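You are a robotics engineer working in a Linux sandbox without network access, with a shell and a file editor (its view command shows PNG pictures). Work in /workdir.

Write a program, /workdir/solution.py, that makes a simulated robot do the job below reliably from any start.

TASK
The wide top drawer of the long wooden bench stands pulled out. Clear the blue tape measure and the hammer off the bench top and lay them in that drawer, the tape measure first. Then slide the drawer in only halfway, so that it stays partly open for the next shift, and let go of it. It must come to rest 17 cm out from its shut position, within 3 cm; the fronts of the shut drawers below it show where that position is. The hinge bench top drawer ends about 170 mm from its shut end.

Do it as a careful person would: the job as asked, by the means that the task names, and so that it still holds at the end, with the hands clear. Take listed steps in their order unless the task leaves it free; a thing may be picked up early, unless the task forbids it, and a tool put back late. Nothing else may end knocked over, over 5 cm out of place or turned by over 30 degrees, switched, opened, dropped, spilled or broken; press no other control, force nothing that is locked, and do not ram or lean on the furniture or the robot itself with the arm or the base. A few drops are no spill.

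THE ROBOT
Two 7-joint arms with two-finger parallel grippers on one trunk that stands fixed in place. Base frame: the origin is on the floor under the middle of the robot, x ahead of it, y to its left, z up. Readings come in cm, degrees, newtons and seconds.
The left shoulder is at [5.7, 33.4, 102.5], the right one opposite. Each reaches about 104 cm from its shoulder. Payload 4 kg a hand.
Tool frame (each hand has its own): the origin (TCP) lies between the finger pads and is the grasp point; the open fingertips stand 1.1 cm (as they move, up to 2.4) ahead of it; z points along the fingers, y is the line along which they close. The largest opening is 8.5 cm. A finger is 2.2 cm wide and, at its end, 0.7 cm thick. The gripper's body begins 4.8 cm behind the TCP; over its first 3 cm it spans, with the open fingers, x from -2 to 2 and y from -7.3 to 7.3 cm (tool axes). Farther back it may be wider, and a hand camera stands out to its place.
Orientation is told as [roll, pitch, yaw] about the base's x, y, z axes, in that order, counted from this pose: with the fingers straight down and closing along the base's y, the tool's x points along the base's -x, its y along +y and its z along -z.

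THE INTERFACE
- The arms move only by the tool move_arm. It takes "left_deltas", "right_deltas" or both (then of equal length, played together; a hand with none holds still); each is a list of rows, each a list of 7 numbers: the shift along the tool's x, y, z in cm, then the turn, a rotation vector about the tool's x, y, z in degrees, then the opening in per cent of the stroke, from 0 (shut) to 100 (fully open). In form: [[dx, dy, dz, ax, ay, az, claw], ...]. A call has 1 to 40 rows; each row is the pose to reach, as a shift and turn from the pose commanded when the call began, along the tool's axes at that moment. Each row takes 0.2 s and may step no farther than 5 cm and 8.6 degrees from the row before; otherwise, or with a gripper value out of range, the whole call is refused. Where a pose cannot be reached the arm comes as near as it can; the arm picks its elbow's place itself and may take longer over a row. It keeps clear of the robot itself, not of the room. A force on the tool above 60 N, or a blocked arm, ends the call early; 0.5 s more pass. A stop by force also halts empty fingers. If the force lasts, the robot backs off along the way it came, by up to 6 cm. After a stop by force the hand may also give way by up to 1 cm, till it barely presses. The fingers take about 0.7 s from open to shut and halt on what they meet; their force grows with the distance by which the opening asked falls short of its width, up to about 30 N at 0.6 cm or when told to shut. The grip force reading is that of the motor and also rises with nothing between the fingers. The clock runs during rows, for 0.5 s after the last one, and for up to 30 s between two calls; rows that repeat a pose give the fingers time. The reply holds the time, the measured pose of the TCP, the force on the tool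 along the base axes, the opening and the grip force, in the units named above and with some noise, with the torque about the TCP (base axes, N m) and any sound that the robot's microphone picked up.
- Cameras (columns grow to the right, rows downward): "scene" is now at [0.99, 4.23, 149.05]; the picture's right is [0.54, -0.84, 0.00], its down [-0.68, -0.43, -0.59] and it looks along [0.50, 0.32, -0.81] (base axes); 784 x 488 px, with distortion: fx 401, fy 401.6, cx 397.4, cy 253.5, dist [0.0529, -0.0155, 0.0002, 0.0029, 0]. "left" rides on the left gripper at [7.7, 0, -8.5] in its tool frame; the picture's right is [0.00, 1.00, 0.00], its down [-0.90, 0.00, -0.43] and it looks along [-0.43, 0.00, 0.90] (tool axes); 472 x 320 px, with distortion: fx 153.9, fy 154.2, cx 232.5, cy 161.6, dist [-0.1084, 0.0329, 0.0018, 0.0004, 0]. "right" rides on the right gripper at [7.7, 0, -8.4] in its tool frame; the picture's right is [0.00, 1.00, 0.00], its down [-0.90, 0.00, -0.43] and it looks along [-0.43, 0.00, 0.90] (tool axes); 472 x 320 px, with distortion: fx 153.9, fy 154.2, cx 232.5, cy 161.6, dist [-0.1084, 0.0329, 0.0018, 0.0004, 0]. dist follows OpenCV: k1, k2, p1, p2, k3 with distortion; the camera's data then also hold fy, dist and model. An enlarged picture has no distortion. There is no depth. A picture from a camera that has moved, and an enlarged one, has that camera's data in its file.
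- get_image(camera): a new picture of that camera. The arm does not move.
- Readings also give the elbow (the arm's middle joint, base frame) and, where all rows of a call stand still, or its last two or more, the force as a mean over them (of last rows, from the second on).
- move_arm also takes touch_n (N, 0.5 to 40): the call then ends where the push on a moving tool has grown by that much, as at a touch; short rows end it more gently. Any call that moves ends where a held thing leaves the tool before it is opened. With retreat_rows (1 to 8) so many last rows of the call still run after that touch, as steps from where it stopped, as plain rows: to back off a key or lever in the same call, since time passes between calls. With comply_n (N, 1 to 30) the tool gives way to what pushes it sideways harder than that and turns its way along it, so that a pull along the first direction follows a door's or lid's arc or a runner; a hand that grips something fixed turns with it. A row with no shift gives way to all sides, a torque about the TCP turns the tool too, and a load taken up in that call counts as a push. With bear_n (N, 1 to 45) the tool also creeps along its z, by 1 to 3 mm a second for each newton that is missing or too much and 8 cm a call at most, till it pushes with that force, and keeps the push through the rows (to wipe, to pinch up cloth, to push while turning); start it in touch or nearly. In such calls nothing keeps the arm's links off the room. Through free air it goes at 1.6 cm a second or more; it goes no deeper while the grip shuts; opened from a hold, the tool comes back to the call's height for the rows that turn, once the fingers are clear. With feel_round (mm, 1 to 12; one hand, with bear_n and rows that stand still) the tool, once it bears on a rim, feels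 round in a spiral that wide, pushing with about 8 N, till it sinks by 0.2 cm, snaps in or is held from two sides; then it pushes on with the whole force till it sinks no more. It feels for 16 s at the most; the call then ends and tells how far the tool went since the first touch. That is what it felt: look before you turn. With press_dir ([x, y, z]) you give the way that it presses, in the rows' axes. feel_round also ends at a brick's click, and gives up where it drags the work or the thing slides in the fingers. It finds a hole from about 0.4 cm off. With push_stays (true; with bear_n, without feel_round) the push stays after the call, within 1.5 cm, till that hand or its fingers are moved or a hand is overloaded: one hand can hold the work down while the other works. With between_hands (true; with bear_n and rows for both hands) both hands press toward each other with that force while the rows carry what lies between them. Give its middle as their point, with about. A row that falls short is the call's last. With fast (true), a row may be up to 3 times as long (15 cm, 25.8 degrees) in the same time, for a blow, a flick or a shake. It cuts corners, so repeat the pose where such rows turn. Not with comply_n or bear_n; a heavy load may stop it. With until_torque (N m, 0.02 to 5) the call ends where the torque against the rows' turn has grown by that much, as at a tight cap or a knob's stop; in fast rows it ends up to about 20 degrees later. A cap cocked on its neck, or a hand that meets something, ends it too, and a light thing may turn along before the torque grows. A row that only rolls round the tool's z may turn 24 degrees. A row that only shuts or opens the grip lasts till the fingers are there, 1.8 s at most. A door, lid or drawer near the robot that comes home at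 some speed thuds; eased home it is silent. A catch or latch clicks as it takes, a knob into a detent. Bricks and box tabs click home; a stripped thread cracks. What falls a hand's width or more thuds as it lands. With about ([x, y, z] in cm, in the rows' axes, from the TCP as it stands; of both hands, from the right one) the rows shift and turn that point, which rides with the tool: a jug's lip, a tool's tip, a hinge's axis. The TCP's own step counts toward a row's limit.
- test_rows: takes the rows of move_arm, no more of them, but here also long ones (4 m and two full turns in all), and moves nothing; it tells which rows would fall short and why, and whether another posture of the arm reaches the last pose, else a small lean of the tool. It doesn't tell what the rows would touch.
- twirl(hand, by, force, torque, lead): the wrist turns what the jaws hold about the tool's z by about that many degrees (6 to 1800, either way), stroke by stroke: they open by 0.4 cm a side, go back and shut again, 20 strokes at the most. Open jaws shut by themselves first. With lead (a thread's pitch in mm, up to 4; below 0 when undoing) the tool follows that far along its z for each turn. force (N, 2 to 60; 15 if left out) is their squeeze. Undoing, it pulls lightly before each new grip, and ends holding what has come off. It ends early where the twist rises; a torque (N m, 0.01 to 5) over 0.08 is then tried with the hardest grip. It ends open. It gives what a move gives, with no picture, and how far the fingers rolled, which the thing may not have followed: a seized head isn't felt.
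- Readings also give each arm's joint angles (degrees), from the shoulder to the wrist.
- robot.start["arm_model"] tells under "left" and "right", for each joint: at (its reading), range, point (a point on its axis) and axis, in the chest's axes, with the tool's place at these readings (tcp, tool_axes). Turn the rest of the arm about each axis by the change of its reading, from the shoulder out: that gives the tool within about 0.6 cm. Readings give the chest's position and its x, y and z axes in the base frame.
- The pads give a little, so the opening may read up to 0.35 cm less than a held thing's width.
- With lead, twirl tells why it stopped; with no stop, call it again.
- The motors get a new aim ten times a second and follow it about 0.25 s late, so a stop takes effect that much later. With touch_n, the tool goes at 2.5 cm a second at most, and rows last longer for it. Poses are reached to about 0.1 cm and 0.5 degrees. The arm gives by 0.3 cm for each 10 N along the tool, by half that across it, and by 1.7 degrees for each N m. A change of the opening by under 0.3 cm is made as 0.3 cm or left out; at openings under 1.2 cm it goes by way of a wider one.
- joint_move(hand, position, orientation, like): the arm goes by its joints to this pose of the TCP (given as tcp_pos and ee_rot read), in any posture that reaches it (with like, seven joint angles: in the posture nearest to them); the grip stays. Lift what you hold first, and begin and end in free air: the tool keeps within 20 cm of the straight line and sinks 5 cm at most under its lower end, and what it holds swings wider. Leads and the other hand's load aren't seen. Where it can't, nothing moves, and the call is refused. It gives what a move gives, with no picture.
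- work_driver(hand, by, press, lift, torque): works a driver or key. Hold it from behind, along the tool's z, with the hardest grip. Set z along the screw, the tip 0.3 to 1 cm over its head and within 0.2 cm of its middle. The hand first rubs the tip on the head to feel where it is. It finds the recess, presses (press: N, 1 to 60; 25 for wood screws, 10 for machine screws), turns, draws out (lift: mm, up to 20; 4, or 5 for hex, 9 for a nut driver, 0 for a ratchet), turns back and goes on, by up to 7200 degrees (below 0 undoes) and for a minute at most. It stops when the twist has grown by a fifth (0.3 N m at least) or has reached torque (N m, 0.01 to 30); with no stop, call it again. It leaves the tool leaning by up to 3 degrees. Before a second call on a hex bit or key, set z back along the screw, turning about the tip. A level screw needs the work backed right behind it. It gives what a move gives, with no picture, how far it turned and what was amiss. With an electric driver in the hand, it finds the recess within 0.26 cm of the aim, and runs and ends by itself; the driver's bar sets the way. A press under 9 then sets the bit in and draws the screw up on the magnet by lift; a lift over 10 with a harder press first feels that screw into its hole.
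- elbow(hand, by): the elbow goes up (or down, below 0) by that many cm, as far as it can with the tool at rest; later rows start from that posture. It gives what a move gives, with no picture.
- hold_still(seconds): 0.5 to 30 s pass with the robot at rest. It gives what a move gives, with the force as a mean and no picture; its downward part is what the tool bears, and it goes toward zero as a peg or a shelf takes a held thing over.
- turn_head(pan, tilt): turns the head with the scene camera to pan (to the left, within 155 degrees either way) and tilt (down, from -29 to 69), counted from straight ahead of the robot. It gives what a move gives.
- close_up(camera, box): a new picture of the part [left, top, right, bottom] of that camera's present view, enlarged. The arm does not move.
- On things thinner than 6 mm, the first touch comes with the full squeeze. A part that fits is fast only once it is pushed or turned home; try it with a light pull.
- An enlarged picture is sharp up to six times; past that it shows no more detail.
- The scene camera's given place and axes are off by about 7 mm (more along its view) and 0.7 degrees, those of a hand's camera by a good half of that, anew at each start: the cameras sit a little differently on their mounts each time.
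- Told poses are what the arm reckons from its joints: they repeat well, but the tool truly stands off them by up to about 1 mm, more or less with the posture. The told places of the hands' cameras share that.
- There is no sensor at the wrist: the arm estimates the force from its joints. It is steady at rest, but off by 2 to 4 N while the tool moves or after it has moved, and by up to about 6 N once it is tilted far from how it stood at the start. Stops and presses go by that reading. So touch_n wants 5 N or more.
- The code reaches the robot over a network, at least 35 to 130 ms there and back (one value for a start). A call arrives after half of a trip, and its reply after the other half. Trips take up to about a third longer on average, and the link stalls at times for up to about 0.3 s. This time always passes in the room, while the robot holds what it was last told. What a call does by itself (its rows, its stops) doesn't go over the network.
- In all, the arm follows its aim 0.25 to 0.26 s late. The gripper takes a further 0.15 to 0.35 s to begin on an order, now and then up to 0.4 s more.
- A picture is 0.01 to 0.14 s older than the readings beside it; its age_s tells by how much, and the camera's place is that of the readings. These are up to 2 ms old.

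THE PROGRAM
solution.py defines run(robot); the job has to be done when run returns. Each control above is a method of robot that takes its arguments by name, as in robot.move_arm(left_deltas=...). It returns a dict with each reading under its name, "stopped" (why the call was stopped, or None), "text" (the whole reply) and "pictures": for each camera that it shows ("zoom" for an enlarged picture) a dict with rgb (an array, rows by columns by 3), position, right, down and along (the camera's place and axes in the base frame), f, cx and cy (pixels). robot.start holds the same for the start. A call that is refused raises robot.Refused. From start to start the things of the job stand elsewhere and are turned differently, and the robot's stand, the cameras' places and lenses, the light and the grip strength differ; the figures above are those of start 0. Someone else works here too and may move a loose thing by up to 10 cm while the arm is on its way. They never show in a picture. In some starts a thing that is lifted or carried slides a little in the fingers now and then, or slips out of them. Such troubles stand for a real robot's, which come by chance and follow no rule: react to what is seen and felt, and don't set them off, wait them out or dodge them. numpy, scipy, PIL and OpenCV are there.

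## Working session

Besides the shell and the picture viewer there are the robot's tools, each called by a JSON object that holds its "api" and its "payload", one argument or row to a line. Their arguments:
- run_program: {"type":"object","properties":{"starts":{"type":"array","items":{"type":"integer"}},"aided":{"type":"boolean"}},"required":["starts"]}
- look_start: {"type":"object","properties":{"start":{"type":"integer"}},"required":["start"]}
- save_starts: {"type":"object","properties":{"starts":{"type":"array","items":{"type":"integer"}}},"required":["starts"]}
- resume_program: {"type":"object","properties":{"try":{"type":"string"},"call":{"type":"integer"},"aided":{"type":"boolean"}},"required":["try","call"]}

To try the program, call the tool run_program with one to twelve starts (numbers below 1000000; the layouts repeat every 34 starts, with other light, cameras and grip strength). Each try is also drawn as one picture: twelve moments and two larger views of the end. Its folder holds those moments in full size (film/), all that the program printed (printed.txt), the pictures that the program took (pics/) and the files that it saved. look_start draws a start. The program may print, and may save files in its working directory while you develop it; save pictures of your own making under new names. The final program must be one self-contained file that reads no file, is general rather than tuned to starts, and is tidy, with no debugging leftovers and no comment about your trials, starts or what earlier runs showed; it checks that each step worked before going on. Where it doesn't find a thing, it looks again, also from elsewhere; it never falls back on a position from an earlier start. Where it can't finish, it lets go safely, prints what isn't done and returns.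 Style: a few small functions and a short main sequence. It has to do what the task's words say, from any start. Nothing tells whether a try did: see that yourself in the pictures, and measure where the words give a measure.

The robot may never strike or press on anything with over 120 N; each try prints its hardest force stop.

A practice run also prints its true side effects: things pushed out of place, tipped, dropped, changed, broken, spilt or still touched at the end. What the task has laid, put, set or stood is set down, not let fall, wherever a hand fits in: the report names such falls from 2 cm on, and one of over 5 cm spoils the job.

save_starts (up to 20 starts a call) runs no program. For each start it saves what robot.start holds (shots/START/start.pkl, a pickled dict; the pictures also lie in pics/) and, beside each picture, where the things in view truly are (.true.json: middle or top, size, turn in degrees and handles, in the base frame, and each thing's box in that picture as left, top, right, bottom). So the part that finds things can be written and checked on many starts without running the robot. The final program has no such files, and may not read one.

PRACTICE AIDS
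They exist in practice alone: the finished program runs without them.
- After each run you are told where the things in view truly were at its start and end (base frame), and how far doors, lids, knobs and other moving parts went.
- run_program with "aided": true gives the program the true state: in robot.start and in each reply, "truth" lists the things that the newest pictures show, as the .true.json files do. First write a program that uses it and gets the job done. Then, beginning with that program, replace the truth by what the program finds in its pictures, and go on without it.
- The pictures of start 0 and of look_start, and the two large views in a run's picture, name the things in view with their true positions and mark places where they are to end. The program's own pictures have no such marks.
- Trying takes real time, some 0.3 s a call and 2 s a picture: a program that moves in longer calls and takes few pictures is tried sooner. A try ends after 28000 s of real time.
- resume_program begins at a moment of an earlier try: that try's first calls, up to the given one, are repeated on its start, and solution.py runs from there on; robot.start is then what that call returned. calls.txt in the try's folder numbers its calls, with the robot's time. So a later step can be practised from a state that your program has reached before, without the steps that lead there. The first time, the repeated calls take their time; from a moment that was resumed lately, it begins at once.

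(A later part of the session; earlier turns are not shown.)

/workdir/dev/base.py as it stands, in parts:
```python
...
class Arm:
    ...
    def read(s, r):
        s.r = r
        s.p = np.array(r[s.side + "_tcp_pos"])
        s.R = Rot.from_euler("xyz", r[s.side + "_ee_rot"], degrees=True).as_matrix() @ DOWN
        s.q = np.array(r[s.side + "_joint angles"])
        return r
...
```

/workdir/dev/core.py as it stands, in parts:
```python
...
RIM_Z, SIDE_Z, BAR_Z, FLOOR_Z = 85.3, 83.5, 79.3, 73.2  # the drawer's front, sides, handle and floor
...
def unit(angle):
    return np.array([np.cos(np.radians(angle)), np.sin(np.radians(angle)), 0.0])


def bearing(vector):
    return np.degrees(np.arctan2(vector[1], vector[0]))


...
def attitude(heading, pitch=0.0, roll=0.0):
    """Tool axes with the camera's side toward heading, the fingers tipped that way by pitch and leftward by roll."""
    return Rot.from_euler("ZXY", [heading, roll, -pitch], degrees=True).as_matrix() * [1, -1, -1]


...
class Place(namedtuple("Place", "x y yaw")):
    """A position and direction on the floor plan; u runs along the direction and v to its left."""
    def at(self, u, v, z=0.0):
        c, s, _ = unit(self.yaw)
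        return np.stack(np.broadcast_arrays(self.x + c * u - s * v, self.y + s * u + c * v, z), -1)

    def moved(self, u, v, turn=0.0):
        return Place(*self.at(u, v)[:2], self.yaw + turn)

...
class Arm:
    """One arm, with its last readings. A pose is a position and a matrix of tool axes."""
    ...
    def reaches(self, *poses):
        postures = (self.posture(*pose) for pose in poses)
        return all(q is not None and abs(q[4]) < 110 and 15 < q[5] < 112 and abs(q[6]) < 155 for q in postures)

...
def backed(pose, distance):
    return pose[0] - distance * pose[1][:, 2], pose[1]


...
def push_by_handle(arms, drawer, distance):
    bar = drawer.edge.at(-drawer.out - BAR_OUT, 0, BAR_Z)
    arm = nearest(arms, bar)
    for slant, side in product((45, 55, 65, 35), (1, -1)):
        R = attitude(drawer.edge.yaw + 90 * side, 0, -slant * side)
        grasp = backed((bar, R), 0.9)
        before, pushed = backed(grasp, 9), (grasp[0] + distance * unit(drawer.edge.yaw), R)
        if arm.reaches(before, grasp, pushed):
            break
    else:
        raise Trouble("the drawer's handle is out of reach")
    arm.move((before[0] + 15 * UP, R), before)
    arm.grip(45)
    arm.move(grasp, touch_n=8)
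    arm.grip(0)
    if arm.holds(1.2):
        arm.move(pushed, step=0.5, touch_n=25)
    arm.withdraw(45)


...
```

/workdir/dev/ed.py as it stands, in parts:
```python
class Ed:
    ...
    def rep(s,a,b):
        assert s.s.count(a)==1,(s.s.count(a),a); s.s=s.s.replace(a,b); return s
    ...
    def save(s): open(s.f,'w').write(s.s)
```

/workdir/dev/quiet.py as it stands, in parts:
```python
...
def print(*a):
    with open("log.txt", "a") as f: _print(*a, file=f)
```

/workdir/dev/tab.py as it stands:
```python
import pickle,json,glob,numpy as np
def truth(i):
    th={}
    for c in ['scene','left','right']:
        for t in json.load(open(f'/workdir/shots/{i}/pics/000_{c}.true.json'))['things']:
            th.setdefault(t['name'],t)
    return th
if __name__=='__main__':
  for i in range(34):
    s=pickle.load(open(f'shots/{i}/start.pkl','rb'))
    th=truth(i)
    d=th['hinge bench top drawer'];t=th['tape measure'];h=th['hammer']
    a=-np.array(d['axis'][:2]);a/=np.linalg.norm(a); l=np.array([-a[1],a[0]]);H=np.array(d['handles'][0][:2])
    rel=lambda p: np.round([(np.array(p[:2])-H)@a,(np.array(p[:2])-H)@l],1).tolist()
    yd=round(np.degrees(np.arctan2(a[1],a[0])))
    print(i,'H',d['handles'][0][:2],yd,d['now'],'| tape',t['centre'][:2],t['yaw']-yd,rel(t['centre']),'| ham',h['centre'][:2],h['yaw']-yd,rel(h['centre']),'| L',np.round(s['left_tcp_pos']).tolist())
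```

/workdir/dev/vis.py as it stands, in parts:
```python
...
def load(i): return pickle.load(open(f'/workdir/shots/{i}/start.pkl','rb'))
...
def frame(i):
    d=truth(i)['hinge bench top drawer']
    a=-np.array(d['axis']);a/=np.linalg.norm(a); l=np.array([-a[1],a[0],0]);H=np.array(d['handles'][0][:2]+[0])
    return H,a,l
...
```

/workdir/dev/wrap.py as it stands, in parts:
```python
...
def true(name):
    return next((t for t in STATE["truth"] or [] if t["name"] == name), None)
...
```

```bash
cd /workdir/dev; cat wrap.py; cat summ.py; cat carry.py; cat qs.py; cat ed.py; ls ..
```

```text
# ======== development wrapper
import pickle, traceback, time
REC = []; STATE = dict(truth=None, t=0)
def log(*a):
    with open("log.txt", "a") as f: print(f"{STATE['t']:6.1f}", *a, file=f)
def true(name):
    return next((t for t in STATE["truth"] or [] if t["name"] == name), None)
def true_place(name):
    t = true(name)
    if not t: return None, None
    p = Place(*t["centre"][:2], t["yaw"])
    return (p.moved(9.0, 0) if name == "hammer" else p), t["centre"][2]
class Proxy:
    def __init__(s, r): s.r = r; s.start = r.start; s.Refused = r.Refused; STATE["truth"] = r.start.get("truth")
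    def __getattr__(s, name):
        def call(**kw):
            r = getattr(s.r, name)(**kw)
            if r.get("pictures"): STATE["truth"] = r.get("truth")
            if "t" in r: STATE["t"] = r["t"]
            if name in ("move_arm", "joint_move"):
                sd = kw.get("hand") or ("left" if "left_deltas" in kw else "right")
                R = Rot.from_euler("xyz", r[sd + "_ee_rot"], degrees=True).as_matrix() * [-1, 1, -1]
                h, ro, p = Rot.from_matrix(R * [1, -1, -1]).as_euler("ZXY", degrees=True)
                extra = [l for l in r["text"].split("\n") if not any(l.startswith(k) for k in ("t:", "left_", "right_", "chest", "head pan", "left joints allow", "right joints allow"))]
                log(f"   {sd[0]} n{len(kw.get(sd + '_deltas', []))} {np.round(r[sd + '_tcp_pos'], 1).tolist()} a[{h:.0f},{-p:.0f},{ro:.0f}] F{r[sd + '_force']} T{r[sd + '_ft_torque']} w {r[sd + '_gripper_width']} q{np.round(r[sd + '_joint angles']).astype(int).tolist()}", extra or "")
            return r
        return call
def traced(name, show):
    f = globals()[name]
    def g(*a, **k):
        out = f(*a, **k); show(out, *a, **k); return out
    globals()[name] = g
_picture = Arm.picture
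def picture(self, wide=False):
    import sys
    pic = _picture(self, wide)
    fr = sys._getframe(1); tag = fr.f_code.co_name
    if tag == "look_from": tag = fr.f_back.f_code.co_name
    if tag == "pick": tag += "4.5"
    f2 = fr
    while f2 and "thing" not in f2.f_locals: f2 = f2.f_back
    REC.append(dict(tag=tag, thing=f2.f_locals["thing"].name if f2 else None, pic=pic, truth=STATE["truth"], t=STATE["t"], fit=self.camera_fit))
    return pic
Arm.picture = picture
def spy(thing):
    def match(pic, search, level):
        rating, place = thing.match(pic, search, level)
        if search.cell < 0.3:
            tp, z = true_place(thing.name)
            err = f"err {np.round(tp.local(place.at(0, 0)), 2).tolist()} {wrap(place.yaw - tp.yaw):.0f} z {z}" if tp else "no truth"
            log("MATCH", REC[-1]["tag"], thing.name, level, f"{rating:.2f}", np.round(place, 1).tolist(), err, "cal", np.round([REC[-1]["fit"][0], *REC[-1]["fit"][1]], 2).tolist())
        return rating, place
    return thing._replace(match=match)
TAPE, HAMMER = spy(TAPE), spy(HAMMER)
def show_front(out, pics, *a):
    d = true("hinge bench top drawer"); err = ""
    if d:
        ax = -np.array(d["axis"]); P = Place(*(np.array(d["handles"][0]) + 3.5 * ax)[:2], bearing(ax))
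        err = f"err {np.round(P.local(out[1].at(0, 0)), 1).tolist()} {out[1].yaw - P.yaw:.1f} now {d['now']}"
    log("FRONT", len(pics), f"{out[0]:.2f}", err)
traced("match_front", show_front)
traced("match_edge", lambda out, pic, front: log("EDGE", f"{out[0]:.2f} opening {out[1].gap(front) + 1.5:.1f}"))
traced("plan", lambda out, arm, drawer, *a: log("PLAN", arm.side, tuple(map(int, out[0])), np.round(drawer.edge.local(out[1].at(0, 0))).tolist(), round(wrap(out[1].yaw - drawer.edge.yaw))))
traced("pick", lambda out, *a, **k: log("PICK", a[1].name, out))
traced("stow", lambda out, *a: log("STOWED", a[2].name))
_run = run
def run(robot):
    try:
        _run(Proxy(robot))
        log("END", time.process_time())
    except Exception:
        log(traceback.format_exc()); raise
    finally:
        pickle.dump(REC, open("rec2.pkl", "wb"))
import sys,glob,re
for d in sorted(sum((glob.glob(f'/workdir/runs/{p}*') for p in sys.argv[1:]),[])):
    out=[]
    for l in open(d+'/log.txt'):
        w=l.split()
        if len(w)<2: continue
        if w[1]=='MATCH':
            m=re.search(r'MATCH (\S+) (tape measure|hammer) (\S+) (\S+) \[.*?\] (?:err \[(\S+), (\S+)\] (\S+) z (\S+)|no truth)',l)
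            tag,name,level,s,u,v,t,z=m.groups()
            ok=z is not None and (float(z)>85)==(float(level)>85) and abs(float(u))<2.5 and abs(float(v))<2.5
            k=('c' if tag.startswith('pick') else 'b' if level=='90.0' else 'd')
            out.append(f"{k}{s[1:]}({float(u):.1f},{float(v):.1f},{t})" if ok else f"{k}x{s[1:]}")
        elif w[1]=='PLAN': out.append(re.search(r'\(.*?\)',l).group(0).replace(' ',''))
        elif w[1]=='PICK': out.append('+' if w[-1]=='True' else 'FAIL')
        elif w[1]=='STOWED': out.append('|')
        elif w[1]=='FRONT': out.append('F'+w[3])
        elif w[1]=='EDGE': out.append(f'E{w[2][1:]}={w[4]}')
        elif 'leav' in l or 'slip' in l or 'left the' in l: out.append('SLIP')
    print(d.split('/')[-1],' '.join(out))
import sys,glob,re,numpy as np
name=sys.argv[1]
for d in sorted(sum((glob.glob(f'/workdir/runs/{p}*') for p in sys.argv[2:]),[])):
    L=open(d+'/log.txt').read().split('\n')
    for i,l in enumerate(L):
        if f'PICK {name}' in l and 'True' in l:
            out=[]
            for m in [L[i-1]]+L[i+1:i+7]:
                g=re.search(r'n(\d+) \[\S+ \S+ (\S+)\] a(\S+) F\[\S+ \S+ (\S+)\] T(\[.*?\]) w (\S+)',m)
                if not g: break
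                if float(g.group(6))>(5 if name=='hammer' else 8): break
                out.append(f"z{g.group(2)} w{g.group(6)} F{g.group(4)}"+(' SLIP' if 'left the' in m else ''))
            print(d.split('/')[-1],re.search(r'a\[.*?\]',L[i-1]).group(0),' | '.join(out))
import sys,glob,re,numpy as np
for d in sorted(sum((glob.glob(f'/workdir/runs/{p}*') for p in sys.argv[1:]),[])):
    Q=np.array([eval(re.search(r' q(\[.*?\])',l).group(1)) for l in open(d+'/log.txt') if re.search(r' q\[',l)])
    print(d.split('/')[-1],Q.min(0).tolist(),Q.max(0).tolist())
class Ed:
    def __init__(s,f): s.f=f; s.s=open(f).read()
    def rep(s,a,b):
        assert s.s.count(a)==1,(s.s.count(a),a); s.s=s.s.replace(a,b); return s
    def between(s,a,b,new):
        i=s.s.index(a); j=s.s.index(b,i); s.s=s.s[:i]+new+s.s[j:]; return s
    def save(s): open(s.f,'w').write(s.s)
dev
pics
runs
shots
solution.py
start0
```

```bash
cd /workdir/dev; cat core.py wrap.py > ../solution.py; python -c "import ast;ast.parse(open('../solution.py').read())"; echo ok
```

```text
ok
```

{"api": "run_program", "payload": {
  "starts": [0,5,6,7,14,22,26,4],
  "aided": true
}}

```text
start 0: the program ran to its end; ended at 144 s after 54 calls; force stops 0; side effects: none; picture: runs/034_start0/film.png
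truly, at the start (base frame, cm): tape measure middle [69.8, 51.6, 91.7], turned -120.0 degrees; hinge bench top drawer inside top [62.5, 67.0, 73.2], turned -90.0 degrees; hammer middle [74.6, 36.7, 91.5], turned 0.0 degrees; hinge bench top drawer middle [56.3, 67.0, 75.7], slid to 33.0 (shut 0.0, open 42.9); steel cup hinge middle [74.9, 15.0, 90.8], turned 153.0 degrees; steel cup hinge middle [75.1, -10.9, 90.8], turned 46.0 degrees
truly, at the end (base frame, cm): tape measure middle [62.9, 34.5, 74.9], turned -119.0 degrees; hinge bench top drawer inside top [78.3, 67.0, 73.2], turned -90.0 degrees; hammer middle [67.1, 59.1, 74.8], turned -76.0 degrees; hinge bench top drawer middle [72.1, 67.0, 75.7], slid to 17.24 (shut 0.0, open 42.9); steel butt hinge middle [75.0, 70.0, 90.4], turned 177.0 degrees; steel cup hinge middle [82.0, 75.1, 90.8], turned 91.0 degrees
truly, parts that move: hinge bench top drawer slides from 0 (shut) to 429 (open) mm: 330 at the start, 172.4 to 330 on the way, 172.4 at the end; hinge bench third drawer slides from 0 (shut) to 429 (open) mm: 0 at the start, 0 to 0 on the way, 0 at the end

start 5: the program ran to its end; ended at 155 s after 56 calls; force stops 0; side effects: none; picture: runs/034_start5/film.png
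truly, at the start (base frame, cm): tape measure middle [64.8, 46.6, 91.7], turned -120.0 degrees; hinge bench top drawer inside top [57.5, 62.0, 73.2], turned -90.0 degrees; hammer middle [70.0, 29.5, 91.5], turned -11.0 degrees; hinge bench top drawer middle [51.3, 62.0, 75.7], slid to 33.0 (shut 0.0, open 42.9); steel cup hinge middle [69.9, 10.0, 90.8], turned 153.0 degrees; steel cup hinge middle [70.1, -15.9, 90.8], turned 46.0 degrees; steel butt hinge middle [75.0, -5.0, 90.4], turned 47.0 degrees; steel butt hinge middle [70.0, 65.0, 90.4], turned 177.0 degrees
truly, at the end (base frame, cm): tape measure middle [59.0, 32.8, 74.9], turned -119.0 degrees; hammer middle [63.3, 70.1, 74.8], turned -74.0 degrees; hinge bench top drawer middle [67.3, 62.0, 75.7], slid to 16.99 (shut 0.0, open 42.9); steel butt hinge middle [70.0, 65.0, 90.4], turned 177.0 degrees; steel cup hinge middle [77.0, 70.1, 90.8], turned 91.0 degrees
truly, parts that move: hinge bench top drawer slides from 0 (shut) to 429 (open) mm: 330 at the start, 169.9 to 330 on the way, 169.9 at the end; hinge bench third drawer slides from 0 (shut) to 429 (open) mm: 0 at the start, 0 to 0 on the way, 0 at the end

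start 6: the program ran to its end; ended at 165 s after 59 calls; force stops 0; side effects: none; picture: runs/034_start6/film.png
truly, at the start (base frame, cm): tape measure middle [64.8, 46.6, 91.7], turned -120.0 degrees; hinge bench top drawer inside top [57.5, 62.0, 73.2], turned -90.0 degrees; hammer middle [69.8, 25.1, 91.5], turned -12.0 degrees; hinge bench top drawer middle [51.3, 62.0, 75.7], slid to 33.0 (shut 0.0, open 42.9); steel cup hinge middle [69.9, 10.0, 90.8], turned 153.0 degrees
truly, at the end (base frame, cm): tape measure middle [58.3, 34.3, 74.9], turned -119.0 degrees; hammer middle [61.7, 71.0, 74.8], turned -74.0 degrees; hinge bench top drawer middle [67.1, 62.0, 75.7], slid to 17.18 (shut 0.0, open 42.9); steel butt hinge middle [70.0, 65.0, 90.4], turned 177.0 degrees; steel cup hinge middle [77.0, 70.1, 90.8], turned 91.0 degrees
truly, parts that move: hinge bench top drawer slides from 0 (shut) to 429 (open) mm: 330 at the start, 171.8 to 330 on the way, 171.8 at the end; hinge bench third drawer slides from 0 (shut) to 429 (open) mm: 0 at the start, 0 to 0 on the way, 0 at the end

start 7: the program ran to its end; ended at 146 s after 55 calls; force stops 0; side effects: none; picture: runs/034_start7/film.png
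truly, at the start (base frame, cm): tape measure middle [64.8, 46.6, 91.7], turned -120.0 degrees; hinge bench top drawer inside top [57.5, 62.0, 73.2], turned -90.0 degrees; hammer middle [69.7, 32.2, 91.5], turned 3.0 degrees; hinge bench top drawer middle [51.3, 62.0, 75.7], slid to 33.0 (shut 0.0, open 42.9); steel cup hinge middle [69.9, 10.1, 90.8], turned 153.0 degrees; steel cup hinge middle [70.1, -15.9, 90.8], turned 46.0 degrees
truly, at the end (base frame, cm): tape measure middle [59.1, 33.8, 74.9], turned -121.0 degrees; hammer middle [65.2, 71.0, 74.8], turned -75.0 degrees; hinge bench top drawer middle [67.2, 62.0, 75.7], slid to 17.12 (shut 0.0, open 42.9); steel butt hinge middle [70.0, 65.0, 90.4], turned 177.0 degrees; steel cup hinge middle [77.0, 70.2, 90.8], turned 91.0 degrees
truly, parts that move: hinge bench top drawer slides from 0 (shut) to 429 (open) mm: 330 at the start, 171.2 to 330 on the way, 171.2 at the end; hinge bench third drawer slides from 0 (shut) to 429 (open) mm: 0 at the start, 0 to 0 on the way, 0 at the end

start 14: the program ran to its end; ended at 152 s after 54 calls; force stops 0; side effects: none; picture: runs/034_start14/film.png
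truly, at the start (base frame, cm): tape measure middle [64.8, 46.6, 91.7], turned -120.0 degrees; hinge bench top drawer inside top [57.5, 62.0, 73.2], turned -90.0 degrees; hammer middle [69.7, 21.0, 91.5], turned -1.0 degrees; hinge bench top drawer middle [51.3, 62.0, 75.7], slid to 33.0 (shut 0.0, open 42.9); steel cup hinge middle [69.9, 10.0, 90.8], turned 153.0 degrees; steel cup hinge middle [70.1, -15.9, 90.8], turned 46.0 degrees
truly, at the end (base frame, cm): tape measure middle [58.5, 34.2, 74.9], turned -119.0 degrees; hammer middle [62.1, 70.9, 74.8], turned -74.0 degrees; hinge bench top drawer middle [67.0, 62.0, 75.7], slid to 17.34 (shut 0.0, open 42.9); steel butt hinge middle [70.0, 65.0, 90.4], turned 177.0 degrees; steel cup hinge middle [77.0, 70.1, 90.8], turned 91.0 degrees
truly, parts that move: hinge bench top drawer slides from 0 (shut) to 429 (open) mm: 330 at the start, 173.4 to 330 on the way, 173.4 at the end; hinge bench third drawer slides from 0 (shut) to 429 (open) mm: 0 at the start, 0 to 0 on the way, 0 at the end

start 22: the program ran to its end; ended at 155 s after 59 calls; force stops 0; side effects: none; picture: runs/034_start22/film.png
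truly, at the start (base frame, cm): tape measure middle [64.8, 46.6, 91.7], turned -120.0 degrees; hinge bench top drawer inside top [57.5, 62.0, 73.2], turned -90.0 degrees; hammer middle [70.7, 29.3, 91.5], turned -12.0 degrees; hinge bench top drawer middle [51.3, 62.0, 75.7], slid to 33.0 (shut 0.0, open 42.9); steel cup hinge middle [69.9, 10.0, 90.8], turned 153.0 degrees; steel butt hinge middle [75.0, -5.0, 90.4], turned 47.0 degrees; steel cup hinge middle [70.1, -15.9, 90.8], turned 46.0 degrees
truly, at the end (base frame, cm): tape measure middle [42.6, 33.4, 74.9], turned -120.0 degrees; hinge bench top drawer inside top [57.6, 62.0, 73.2], turned -90.0 degrees; hammer middle [46.4, 70.2, 74.8], turned -75.0 degrees; hinge bench top drawer middle [51.4, 62.0, 75.7], slid to 32.95 (shut 0.0, open 42.9); steel butt hinge middle [70.0, 65.0, 90.4], turned 177.0 degrees; steel cup hinge middle [77.0, 70.1, 90.8], turned 91.0 degrees
truly, parts that move: hinge bench top drawer slides from 0 (shut) to 429 (open) mm: 330 at the start, 329.5 to 330 on the way, 329.5 at the end; hinge bench third drawer slides from 0 (shut) to 429 (open) mm: 0 at the start, 0 to 0 on the way, 0 at the end
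Stopped: the drawer's handle is out of reach. Not done: slide the drawer in halfway.

start 26: the program ran to its end; ended at 146 s after 54 calls; force stops 0; side effects: none; picture: runs/034_start26/film.png
truly, at the start (base frame, cm): tape measure middle [69.8, 51.6, 91.7], turned -120.0 degrees; hinge bench top drawer inside top [62.5, 67.0, 73.2], turned -90.0 degrees; hammer middle [75.5, 27.9, 91.5], turned 24.0 degrees; hinge bench top drawer middle [56.3, 67.0, 75.7], slid to 33.0 (shut 0.0, open 42.9)
truly, at the end (base frame, cm): tape measure middle [63.6, 34.7, 74.9], turned -119.0 degrees; hammer middle [69.0, 54.0, 74.8], turned 106.0 degrees; hinge bench top drawer middle [72.2, 67.0, 75.7], slid to 17.17 (shut 0.0, open 42.9); steel butt hinge middle [75.0, 70.0, 90.4], turned 177.0 degrees; steel cup hinge middle [82.0, 75.1, 90.8], turned 91.0 degrees
truly, parts that move: hinge bench top drawer slides from 0 (shut) to 429 (open) mm: 330 at the start, 171.7 to 330 on the way, 171.7 at the end; hinge bench third drawer slides from 0 (shut) to 429 (open) mm: 0 at the start, 0 to 0 on the way, 0 at the end

start 4: the program ran to its end; ended at 138 s after 48 calls; force stops 0; side effects: none; picture: runs/034_start4/film.png
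truly, at the start (base frame, cm): tape measure middle [64.8, 46.6, 91.7], turned -120.0 degrees; hinge bench top drawer inside top [57.5, 62.0, 73.2], turned -90.0 degrees; hammer middle [69.8, 31.4, 91.5], turned -11.0 degrees; hinge bench top drawer middle [51.3, 62.0, 75.7], slid to 33.0 (shut 0.0, open 42.9); steel cup hinge middle [69.9, 10.0, 90.8], turned 153.0 degrees; steel cup hinge middle [70.1, -15.9, 90.8], turned 46.0 degrees; steel butt hinge middle [75.0, -5.0, 90.4], turned 47.0 degrees; steel butt hinge middle [70.0, 65.0, 90.4], turned 177.0 degrees
truly, at the end (base frame, cm): tape measure middle [58.2, 34.4, 74.9], turned -119.0 degrees; hammer middle [61.7, 63.5, 74.8], turned -74.0 degrees; hinge bench top drawer middle [67.1, 62.0, 75.7], slid to 17.21 (shut 0.0, open 42.9); steel butt hinge middle [70.0, 65.0, 90.4], turned 177.0 degrees; steel cup hinge middle [77.0, 70.1, 90.8], turned 91.0 degrees
truly, parts that move: hinge bench top drawer slides from 0 (shut) to 429 (open) mm: 330 at the start, 172.1 to 330 on the way, 172.1 at the end; hinge bench third drawer slides from 0 (shut) to 429 (open) mm: 0 at the start, 0 to 0 on the way, 0 at the end; first drawer slide inner rail slides from 0 (shut) to 280 (open) mm: 0 at the start, 0 to 0 on the way, 0 at the end
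```

```bash
cd /workdir/dev; python summ.py 034; python carry.py hammer 034; python qs.py 034; tail -12 ../runs/034_start22/log.txt
```

```text
034_start0 F3.31 F1.86 E.71=33.5 b.83(-0.1,0.5,-2) dx.08 (180,5,0) c.78(-0.3,0.2,-2) + bx.02 d.73(0.0,0.1,-4) | b.38(-0.1,-0.7,-5) dx.05 (0,20,0) c.17(0.0,-0.3,-5) + b.30(-0.5,-0.6,0) dx.10 (0,5,15) c.33(-0.1,-0.3,0) + bx.00 d.33(0.2,-0.0,-4) | F1.36 E.60=32.8 F2.00 E.58=17.0
034_start14 F4.30 F1.84 E.60=32.8 b.85(-0.3,0.2,-2) dx.09 (0,0,0) c.78(0.3,-0.3,-2) + bx.00 d.73(-0.4,-0.1,-2) | b.33(-0.1,-0.0,-2) dx.03 (0,15,0) c.25(0.2,0.1,-2) + b.57(-0.1,0.5,-4) dx.05 (0,0,15) c.12(0.0,0.4,-4) + bx.00 d.39(0.2,0.3,-2) | F1.55 E.56=32.8 F2.02 E.50=17.3
034_start22 F3.52 F2.09 E.71=33.2 b.83(-0.2,0.5,-2) dx.08 (0,0,0) c.74(0.4,0.1,-2) + SLIP b.85(-0.2,0.4,-2) dx.00 (0,0,0) c.32(2.0,-0.7,-2) FAIL b.85(-0.2,0.2,-0) dx.01 (180,5,0) c.77(-0.3,-0.2,-0) + bx.02 d.73(-0.2,0.4,-2) | b.39(0.5,-0.3,0) dx.04 (0,15,0) c.05(-0.4,0.0,0) + b.37(0.3,-0.1,-3) dx.04 (0,0,15) c.09(-0.2,-0.2,-3) + bx.00 d.38(0.4,0.3,-1) | F1.48 E.65=32.8
034_start26 F3.59 F1.76 E.63=32.8 b.88(-0.1,0.2,-1) dx.08 (180,5,0) c.83(-0.1,0.2,-1) + bx.02 d.76(-0.3,-0.2,1) | b.29(0.1,0.1,-2) dx.03 (0,20,0) c.26(0.2,-0.1,-2) + b.32(0.4,-0.1,-1) dx.03 (0,0,-15) c.05(0.3,-0.3,-1) + bx.00 d.36(0.4,-0.3,2) | F1.58 E.61=32.8 F2.09 E.55=17.0
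034_start4 F3.37 F2.04 E.59=33.2 b.89(-0.4,0.1,-1) dx.09 (0,0,0) c.27(2.0,0.0,-1) FAIL b.90(-0.4,0.1,-1) dx.01 (0,0,0) c.85(-0.3,0.1,-1) + bx.02 d.77(-0.5,0.2,1) | b.57(0.2,0.3,-2) dx.04 (0,10,15) c.14(0.0,0.2,-2) + bx.00 d.37(-0.0,0.2,-2) | F1.56 E.59=32.8 F2.04 E.48=17.0
034_start5 F3.85 F1.57 E.65=32.5 b.86(-0.4,0.4,-1) dx.09 (0,0,0) c.81(-0.1,0.3,-1) + bx.02 d.73(-0.4,0.3,-2) | b.41(0.3,0.1,-0) dx.05 (0,15,0) c.12(-0.6,0.2,-0) + b.48(0.2,0.1,-2) dx.05 (0,0,15) c.17(0.2,-0.0,-2) + SLIP bx.05 dx.07 bx.00 d.41(0.2,0.2,-2) | F1.70 E.62=33.0 F2.13 E.54=17.0
034_start6 F4.68 F1.98 E.64=33.2 b.87(-0.3,0.2,-2) dx.08 (0,0,0) cx.10 FAIL b.85(-0.2,0.1,-0) dx.01 (0,0,0) c.78(0.5,-0.0,-0) + bx.02 d.76(-0.3,0.1,-2) | b.44(-0.1,-0.1,0) dx.07 (0,15,0) c.09(-0.4,0.1,0) + b.42(0.0,0.2,-2) dx.04 (0,0,15) c.11(0.0,0.1,-2) + bx.00 d.44(0.1,0.1,-2) | F1.56 E.61=33.0 F2.07 E.53=17.0
034_start7 F2.89 F2.09 E.66=33.2 b.88(-0.1,0.3,-2) dx.09 (0,0,0) c.79(-0.0,-0.1,-2) + SLIP bx.26 d.65(-0.2,0.4,-0) | b.35(0.5,-0.4,-2) dx.05 (0,15,0) c.27(0.2,-0.1,-2) + b.34(0.3,-0.2,-2) dx.04 (0,0,15) c.11(-0.5,-0.3,-2) + SLIP bx.05 dx.08 bx.00 d.42(0.1,0.2,-2) | F1.55 E.62=32.8 F2.08 E.53=17.0
034_start0 a[-5,20,-0] z92.7 w2.4 F0.3 | z92.9 w2.4 F-4.8
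034_start0 a[-3,5,15] z93.0 w2.44 F1.3 | z82.0 w2.44 F-4.9 | z80.0 w2.44 F-4.7 | z76.3 w2.44 F-2.3
034_start14 a[-2,15,0] z92.6 w2.4 F0.6 | z92.9 w2.4 F-4.6
034_start14 a[-5,-0,15] z92.8 w2.43 F0.8 | z93.0 w2.43 F-5.5 | z80.0 w2.43 F-4.5 | z76.1 w2.43 F-2.9
034_start22 a[-12,15,0] z92.6 w2.4 F0.8 | z92.7 w2.4 F-6.1
034_start22 a[-16,-0,15] z92.9 w2.43 F0.9 | z87.6 w2.43 F-5.7 | z80.0 w2.43 F-5.5 | z76.5 w2.43 F-2.7
034_start26 a[22,20,-0] z92.6 w2.4 F2.6 | z93.0 w2.4 F-3.1
034_start26 a[22,-0,-15] z92.8 w2.48 F0.6 | z89.5 w2.45 F-3.7 | z80.1 w2.45 F-3.6 | z76.4 w2.45 F-0.6
034_start4 a[-13,10,15] z93.0 w2.46 F0.8 | z82.0 w2.46 F-5.8 | z80.2 w2.46 F-4.7 | z76.2 w2.46 F-2.5
034_start5 a[-12,15,0] z92.7 w2.41 F3.3 | z92.7 w2.41 F-4.3
034_start5 a[-13,0,15] z92.8 w2.45 F4.0 | z85.7 w2.45 F-4.6 | z80.0 w2.45 F-3.9 | z77.7 w0.0 F1.9 SLIP
034_start6 a[-12,15,0] z92.6 w2.4 F1.2 | z92.7 w2.4 F-4.6
034_start6 a[-14,0,15] z92.8 w2.44 F0.8 | z91.3 w2.44 F-4.4 | z80.0 w2.44 F-4.0 | z76.2 w2.44 F-3.0
034_start7 a[2,15,-0] z92.6 w2.44 F2.0 | z92.8 w2.4 F-5.3
034_start7 a[1,0,15] z92.9 w2.44 F2.5 | z94.3 w0.0 F-0.3 SLIP
034_start0 [-95, -7, -33, 39, -101, 15, -59] [13, 57, 14, 127, 15, 93, 96]
034_start14 [-120, -6, -36, 42, -109, 17, -18] [17, 63, 4, 134, 24, 93, 127]
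034_start22 [-53, -7, -19, 39, -12, 15, -66] [17, 55, 16, 125, 14, 96, 129]
034_start26 [-84, -7, -4, 34, -103, 21, -59] [13, 60, 22, 128, 6, 93, 79]
034_start4 [-123, -7, -42, 37, -110, 15, 1] [8, 64, 8, 133, 18, 95, 134]
034_start5 [-116, -7, -34, 43, -110, 18, -6] [11, 62, 8, 133, 22, 93, 127]
034_start6 [-106, -6, -37, 41, -112, 16, -9] [15, 54, 8, 136, 25, 95, 129]
034_start7 [-116, -7, -32, 44, -110, 28, -13] [8, 62, 9, 134, 19, 93, 127]
 140.8    l n11 [48.3, 61.4, 76.5] a[-75,0,15] F[-0.9, 1.2, -2.7] T[-0.02, -0.01, -0.08] w 2.43 q[-45, 43, -11, 108, 6, 16, 108] ["stopped in row 9 (left hand): the force on the tool changed by as much as was asked; the commanded pose now lies on the row's line, as far along as the tool got"]
 142.9    l n4 [48.3, 61.3, 76.4] a[-75,0,15] F[-0.3, 2.3, -0.5] T[-0.21, -0.02, 0.05] w 5.55 q[-45, 43, -11, 109, 6, 15, 108] 
 145.5    l n6 [46.3, 60.8, 99.9] a[-75,0,15] F[0.2, 1.7, -1.1] T[-0.27, 0.0, 0.01] w 5.55 q[-53, 19, -19, 96, 1, 52, 110] 
 147.5    l n4 [46.3, 60.8, 99.9] a[-75,0,15] F[0.1, 1.6, -1.0] T[-0.25, 0.01, 0.01] w 8.52 q[-53, 19, -19, 96, 1, 52, 110] 
 150.6    l n12 [41.9, 46.6, 105.0] a[-0,15,0] F[0.3, 1.3, -1.2] T[-0.12, 0.06, 0.06] w 8.52 q[-37, 2, -11, 106, -7, 59, 29] 
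 150.6 MATCH seek hammer 90.0 0.00 [61.1, 24.5, 238.0] err [38.92, 2.38] -47 z 74.8 cal [0.82, 0.3, 0.0, 0.4]
 150.6 MATCH seek hammer 73.2 0.38 [49.1, 61.2, 284.0] err [0.42, 0.27] -1 z 74.8 cal [0.82, 0.3, 0.0, 0.4]
 150.6 STOWED hammer
 155.3    l n5 [45.2, 61.5, 110.0] a[-0,15,-0] F[-1.0, 2.1, -1.0] T[-0.23, -0.15, 0.03] w 8.52 q[-46, 15, -4, 81, -10, 73, 44] 
 155.3 FRONT 1 1.48 err [0.6, -1.2] 0.0 now 32.95
 155.3 EDGE 0.65 opening 32.8
 155.3 END 13.311840635
```

```bash
cd /workdir/dev; python - <<'E'
import pickle,json,glob
s=pickle.load(open('../shots/22/start.pkl','rb'))
for j in s['arm_model']['left']['joints'] if isinstance(s['arm_model']['left'],dict) and 'joints' in s['arm_model']['left'] else [s['arm_model']['left']]: print(j)
for f in glob.glob('../shots/22/pics/*scene*.true.json'):
    for t in json.load(open(f)) if isinstance(json.load(open(f)),list) else json.load(open(f))['things']:
        if 'drawer' in t['name']: print(t)
E
grep -A14 "STOWED hammer" ../runs/034_start14/log.txt; cat t_plan.py; ls ../runs/034_start14/pics | tail
```

```text
{'at': [-11.72, -0.27, 2.8, 82.72, 0.0, 97.52, -165.48], 'range': [[-175.0, 175.0], [-126.0, 126.0], [-175.0, 175.0], [2.0, 145.0], [-175.0, 175.0], [-117.0, 117.0], [-175.0, 175.0]], 'point': [[6.0, 33.0, -12.84], [5.89, 33.53, 0.0], [5.66, 34.13, 21.04], [5.73, 33.49, 42.08], [25.89, 38.06, 44.81], [36.06, 40.67, 46.21], [36.07, 40.65, 29.46]], 'axis': [[0.0, 0.0, -1.0], [-0.2031, 0.9792, 0.0], [-0.0047, -0.001, 1.0], [-0.2507, 0.9681, -0.0002], [0.9597, 0.2485, 0.1314], [-0.2507, 0.9681, -0.0002], [0.0005, 0.0, -1.0]], 'slides': [False, False, False, False, False, False, False], 'tcp': [36.08, 40.65, 15.25], 'tool_axes': [[-1.0, 0.0001, -0.0005], [0.0001, 1.0, 0.0], [0.0005, 0.0, -1.0]]}
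{'name': 'hinge bench top drawer inside', 'top': [57.5, 62.0, 73.2], 'size': [84.4, 52.8], 'yaw': -90.0}
{'name': 'hinge bench top drawer', 'centre': [51.3, 62.0, 75.7], 'handles': [[24.8, 62.0, 79.3]], 'moves': 'slides', 'axis': [-1.0, 0.0, 0.0], 'now': 33.0, 'shut_open': [0.0, 42.9], 'box': [283, 123, 553, 364]}
 116.2 STOWED hammer
 120.2    l n5 [45.1, 62.2, 110.0] a[-0,15,-0] F[0.4, -0.7, 0.8] T[0.06, -0.05, 0.11] w 8.48 q[-59, 17, -22, 79, -3, 73, 39] 
 120.2 FRONT 1 1.55 err [0.5, -0.3] 0.0 now 32.99
 120.2 EDGE 0.56 opening 32.8
 125.6    l n21 [16.3, 61.8, 83.4] a[90,0,-65] F[0.9, 0.1, 0.2] T[0.09, 0.28, 0.24] w 8.48 q[-120, 53, 2, 127, -58, 67, 90] 
 127.8    l n4 [16.3, 61.7, 83.4] a[90,-0,-65] F[0.7, 0.1, -0.4] T[0.12, 0.17, 0.23] w 3.81 q[-120, 53, 2, 127, -58, 67, 90] 
 132.0    l n3 [24.5, 61.8, 79.7] a[90,-0,-65] F[-0.5, -0.5, -1.1] T[-0.03, 0.06, 0.31] w 3.81 q[-112, 60, -5, 131, -76, 57, 101] 
 134.0    l n4 [24.5, 61.8, 79.6] a[91,-1,-65] F[-0.4, -0.9, -0.8] T[-0.1, 0.17, 0.45] w 0.96 q[-112, 60, -5, 131, -76, 57, 101] 
 141.0    l n32 [40.1, 61.8, 79.6] a[90,0,-65] F[-3.2, 5.5, -2.0] T[-0.61, 0.12, 0.36] w 0.99 q[-92, 63, -18, 133, -109, 53, 110] 
 143.7    l n4 [40.1, 61.8, 79.6] a[91,-1,-65] F[-0.5, 1.8, -1.7] T[-0.21, -0.02, -0.01] w 3.84 q[-92, 63, -18, 133, -109, 53, 110] 
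 146.0    l n8 [32.8, 61.3, 100.3] a[88,2,-65] F[0.6, 1.1, -2.0] T[-0.02, -0.06, 0.09] w 3.84 q[-106, 22, -17, 134, -75, 62, 62] 
 148.2    l n4 [32.8, 61.3, 100.2] a[88,2,-65] F[0.7, 1.0, -1.8] T[-0.04, -0.03, 0.1] w 8.48 q[-106, 22, -17, 134, -75, 62, 62] 
 152.0    l n16 [45.2, 62.2, 110.0] a[-0,15,0] F[0.3, 1.0, -1.1] T[-0.1, -0.05, 0.04] w 8.48 q[-63, 18, -28, 79, -1, 73, 38] 
 152.0 FRONT 1 2.02 err [0.3, -0.3] -0.5 now 17.34
 152.0 EDGE 0.50 opening 17.3
import core, numpy as np, pickle, time, sys
from core import *
from vis import frame
from tab import truth
from multiprocessing import Pool
TURN=int(sys.argv[1])
class Rb: start=pickle.load(open('/workdir/shots/0/start.pkl','rb'))
arms=[Arm(Rb,'left'),Arm(Rb,'right')]
near=lambda p:min(arms,key=lambda a:np.linalg.norm(a.shoulder-p))
def one(i):
    H,a,l=frame(i);th=truth(i)
    dr=Drawer(Place(*(H+35*a)[:2],bearing(a)),31.5)
    t=th['tape measure'];h=th['hammer']
    T=Place(*t['centre'][:2],t['yaw']);M=Place(*h['centre'][:2],h['yaw']).moved(9.0,0)
    out=f"{i:2d} "
    t0=time.time()
    def pl(thing,p,c):
        try: return plan(near(p.at(0,0,90)),dr,thing,p,90,c,np.roll(thing.turns,TURN))
        except Trouble: return None
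    lean,spot=pl(TAPE,T,[]);f=lambda lean,spot:f"{tuple(map(int,lean))} {np.round(dr.edge.local(spot.at(0,0))).tolist()} {wrap(spot.yaw-dr.edge.yaw):.0f}"
    out+=f"tape {f(lean,spot)} "
    r=pl(HAMMER,M,[spot]);out+=f"| ham at {M.x:.0f},{M.y:.0f},{M.yaw:.0f}: {f(*r) if r else None} {time.time()-t0:.1f}s |"
    for thing,P,c in((TAPE,T,[]),(HAMMER,M,[spot])):
        for ang in (0,45,-45,90,-90):
            d=10*unit(dr.edge.yaw+ang);r=pl(thing,Place(P.x+d[0],P.y+d[1],P.yaw),c)
            out+=f" {r[0][1]}/{r[0][2]}" if r else " XXX"
        out+=" |"
    return out
with Pool(2) as p:
    for o in p.map(one,range(34)): print(o)
041_zoom.json
041_zoom.png
044_zoom.json
044_zoom.png
059_zoom.json
059_zoom.png
061_left.json
061_left.png
075_left.json
075_left.png
```

```bash
cd /workdir/dev; cat > t_handle.py <<'E'
import core, numpy as np, pickle
from core import *
from vis import frame
class Rb: start=pickle.load(open('/workdir/shots/0/start.pkl','rb'))
arms=[Arm(Rb,'left'),Arm(Rb,'right')]
near=lambda p:min(arms,key=lambda a:np.linalg.norm(a.shoulder-p))
seen=set()
for i in range(34):
    H,a,l=frame(i)
    key=tuple(np.round(H).astype(int))+(round(bearing(a)),)
    if key in seen: continue
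    seen.add(key)
    print(i,key)
    for slant in (35,45,55,65):
      row=''
      for side in (1,-1):
        for pitch in (0,15,-15,25,-25):
            ok=0;qs=[]
            for du,dv in product((-2,0,2),repeat=2):
                e=Place(*(H+35*a)[:2],bearing(a)).moved(du,dv)
                bar=e.at(-35,0,BAR_Z);arm=near(bar)
                R=attitude(e.yaw+90*side,pitch*side,-slant*side)
                g=backed((bar,R),0.9);b=backed(g,9);p=(g[0]+16*unit(e.yaw),R)
                ok+=arm.reaches(b,g,p)
            row+=f" s{side}p{pitch}:{ok}"
      print('   ',slant,row)
E
python t_handle.py
```

```text
0 (np.int64(30), np.int64(67), np.int64(0), 0)
    35  s1p0:9 s1p15:0 s1p-15:9 s1p25:0 s1p-25:9 s-1p0:9 s-1p15:0 s-1p-15:3 s-1p25:0 s-1p-25:0
    45  s1p0:9 s1p15:0 s1p-15:9 s1p25:0 s1p-25:9 s-1p0:9 s-1p15:0 s-1p-15:9 s-1p25:0 s-1p-25:9
    55  s1p0:6 s1p15:0 s1p-15:9 s1p25:0 s1p-25:9 s-1p0:6 s-1p15:0 s-1p-15:9 s-1p25:0 s-1p-25:9
    65  s1p0:6 s1p15:0 s1p-15:9 s1p25:0 s1p-25:9 s-1p0:6 s-1p15:0 s-1p-15:9 s-1p25:0 s-1p-25:9
1 (np.int64(20), np.int64(67), np.int64(0), 0)
    35  s1p0:9 s1p15:0 s1p-15:9 s1p25:0 s1p-25:9 s-1p0:9 s-1p15:0 s-1p-15:9 s-1p25:0 s-1p-25:4
    45  s1p0:9 s1p15:0 s1p-15:9 s1p25:0 s1p-25:9 s-1p0:9 s-1p15:0 s-1p-15:9 s-1p25:0 s-1p-25:9
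    55  s1p0:9 s1p15:0 s1p-15:9 s1p25:0 s1p-25:9 s-1p0:9 s-1p15:0 s-1p-15:9 s-1p25:0 s-1p-25:9
    65  s1p0:9 s1p15:0 s1p-15:9 s1p25:0 s1p-25:9 s-1p0:9 s-1p15:0 s-1p-15:9 s-1p25:0 s-1p-25:9
2 (np.int64(25), np.int64(62), np.int64(0), 0)
    35  s1p0:6 s1p15:0 s1p-15:9 s1p25:0 s1p-25:9 s-1p0:6 s-1p15:0 s-1p-15:9 s-1p25:0 s-1p-25:6
    45  s1p0:5 s1p15:0 s1p-15:9 s1p25:0 s1p-25:9 s-1p0:5 s-1p15:0 s-1p-15:9 s-1p25:0 s-1p-25:9
    55  s1p0:4 s1p15:0 s1p-15:9 s1p25:0 s1p-25:9 s-1p0:4 s-1p15:0 s-1p-15:9 s-1p25:0 s-1p-25:9
    65  s1p0:6 s1p15:0 s1p-15:9 s1p25:0 s1p-25:9 s-1p0:6 s-1p15:0 s-1p-15:9 s-1p25:0 s-1p-25:9
3 (np.int64(15), np.int64(72), np.int64(0), 0)
    35  s1p0:9 s1p15:1 s1p-15:9 s1p25:0 s1p-25:9 s-1p0:9 s-1p15:1 s-1p-15:9 s-1p25:0 s-1p-25:3
    45  s1p0:9 s1p15:1 s1p-15:9 s1p25:0 s1p-25:9 s-1p0:9 s-1p15:1 s-1p-15:9 s-1p25:0 s-1p-25:9
    55  s1p0:9 s1p15:4 s1p-15:9 s1p25:0 s1p-25:9 s-1p0:9 s-1p15:4 s-1p-15:9 s-1p25:0 s-1p-25:9
    65  s1p0:9 s1p15:8 s1p-15:9 s1p25:0 s1p-25:9 s-1p0:9 s-1p15:8 s-1p-15:9 s-1p25:0 s-1p-25:9
9 (np.int64(54), np.int64(26), np.int64(0), -45)
    35  s1p0:9 s1p15:0 s1p-15:9 s1p25:0 s1p-25:9 s-1p0:3 s-1p15:0 s-1p-15:0 s-1p25:0 s-1p-25:0
    45  s1p0:3 s1p15:0 s1p-15:9 s1p25:0 s1p-25:9 s-1p0:3 s-1p15:0 s-1p-15:8 s-1p25:0 s-1p-25:0
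    55  s1p0:0 s1p15:0 s1p-15:9 s1p25:0 s1p-25:9 s-1p0:0 s-1p15:0 s-1p-15:9 s-1p25:0 s-1p-25:9
    65  s1p0:0 s1p15:0 s1p-15:9 s1p25:0 s1p-25:9 s-1p0:0 s-1p15:0 s-1p-15:9 s-1p25:0 s-1p-25:9
10 (np.int64(25), np.int64(67), np.int64(0), 0)
    35  s1p0:9 s1p15:0 s1p-15:9 s1p25:0 s1p-25:9 s-1p0:9 s-1p15:0 s-1p-15:8 s-1p25:0 s-1p-25:0
    45  s1p0:9 s1p15:0 s1p-15:9 s1p25:0 s1p-25:9 s-1p0:9 s-1p15:0 s-1p-15:9 s-1p25:0 s-1p-25:9
    55  s1p0:9 s1p15:0 s1p-15:9 s1p25:0 s1p-25:9 s-1p0:9 s-1p15:0 s-1p-15:9 s-1p25:0 s-1p-25:9
    65  s1p0:9 s1p15:0 s1p-15:9 s1p25:0 s1p-25:9 s-1p0:9 s-1p15:0 s-1p-15:9 s-1p25:0 s-1p-25:9
```

```bash
cd /workdir/dev; python - <<'E'
from ed import Ed
Ed('core.py').rep("""    for slant, side in product((45, 55, 65, 35), (1, -1)):
        R = attitude(drawer.edge.yaw + 90 * side, 0, -slant * side)
""","""    for swivel, slant, side in product((15 * arm.sign, 25 * arm.sign, 0), (50, 60, 40), (arm.sign, -arm.sign)):
        R = attitude(drawer.edge.yaw + 90 * side, -swivel * side, -slant * side)
""").save()
E
cat core.py wrap.py > ../solution.py; sed -i 's/for slant in (35,45,55,65)/for slant in (50,)/' t_handle.py; python t_handle.py
```

```text
0 (np.int64(30), np.int64(67), np.int64(0), 0)
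    50  s1p0:7 s1p15:0 s1p-15:9 s1p25:0 s1p-25:9 s-1p0:7 s-1p15:0 s-1p-15:9 s-1p25:0 s-1p-25:9
1 (np.int64(20), np.int64(67), np.int64(0), 0)
    50  s1p0:9 s1p15:0 s1p-15:9 s1p25:0 s1p-25:9 s-1p0:9 s-1p15:0 s-1p-15:9 s-1p25:0 s-1p-25:9
2 (np.int64(25), np.int64(62), np.int64(0), 0)
    50  s1p0:4 s1p15:0 s1p-15:9 s1p25:0 s1p-25:9 s-1p0:4 s-1p15:0 s-1p-15:9 s-1p25:0 s-1p-25:9
3 (np.int64(15), np.int64(72), np.int64(0), 0)
    50  s1p0:9 s1p15:2 s1p-15:9 s1p25:0 s1p-25:9 s-1p0:9 s-1p15:2 s-1p-15:9 s-1p25:0 s-1p-25:9
9 (np.int64(54), np.int64(26), np.int64(0), -45)
    50  s1p0:0 s1p15:0 s1p-15:9 s1p25:0 s1p-25:9 s-1p0:0 s-1p15:0 s-1p-15:9 s-1p25:0 s-1p-25:8
10 (np.int64(25), np.int64(67), np.int64(0), 0)
    50  s1p0:9 s1p15:0 s1p-15:9 s1p25:0 s1p-25:9 s-1p0:9 s-1p15:0 s-1p-15:9 s-1p25:0 s-1p-25:9
```

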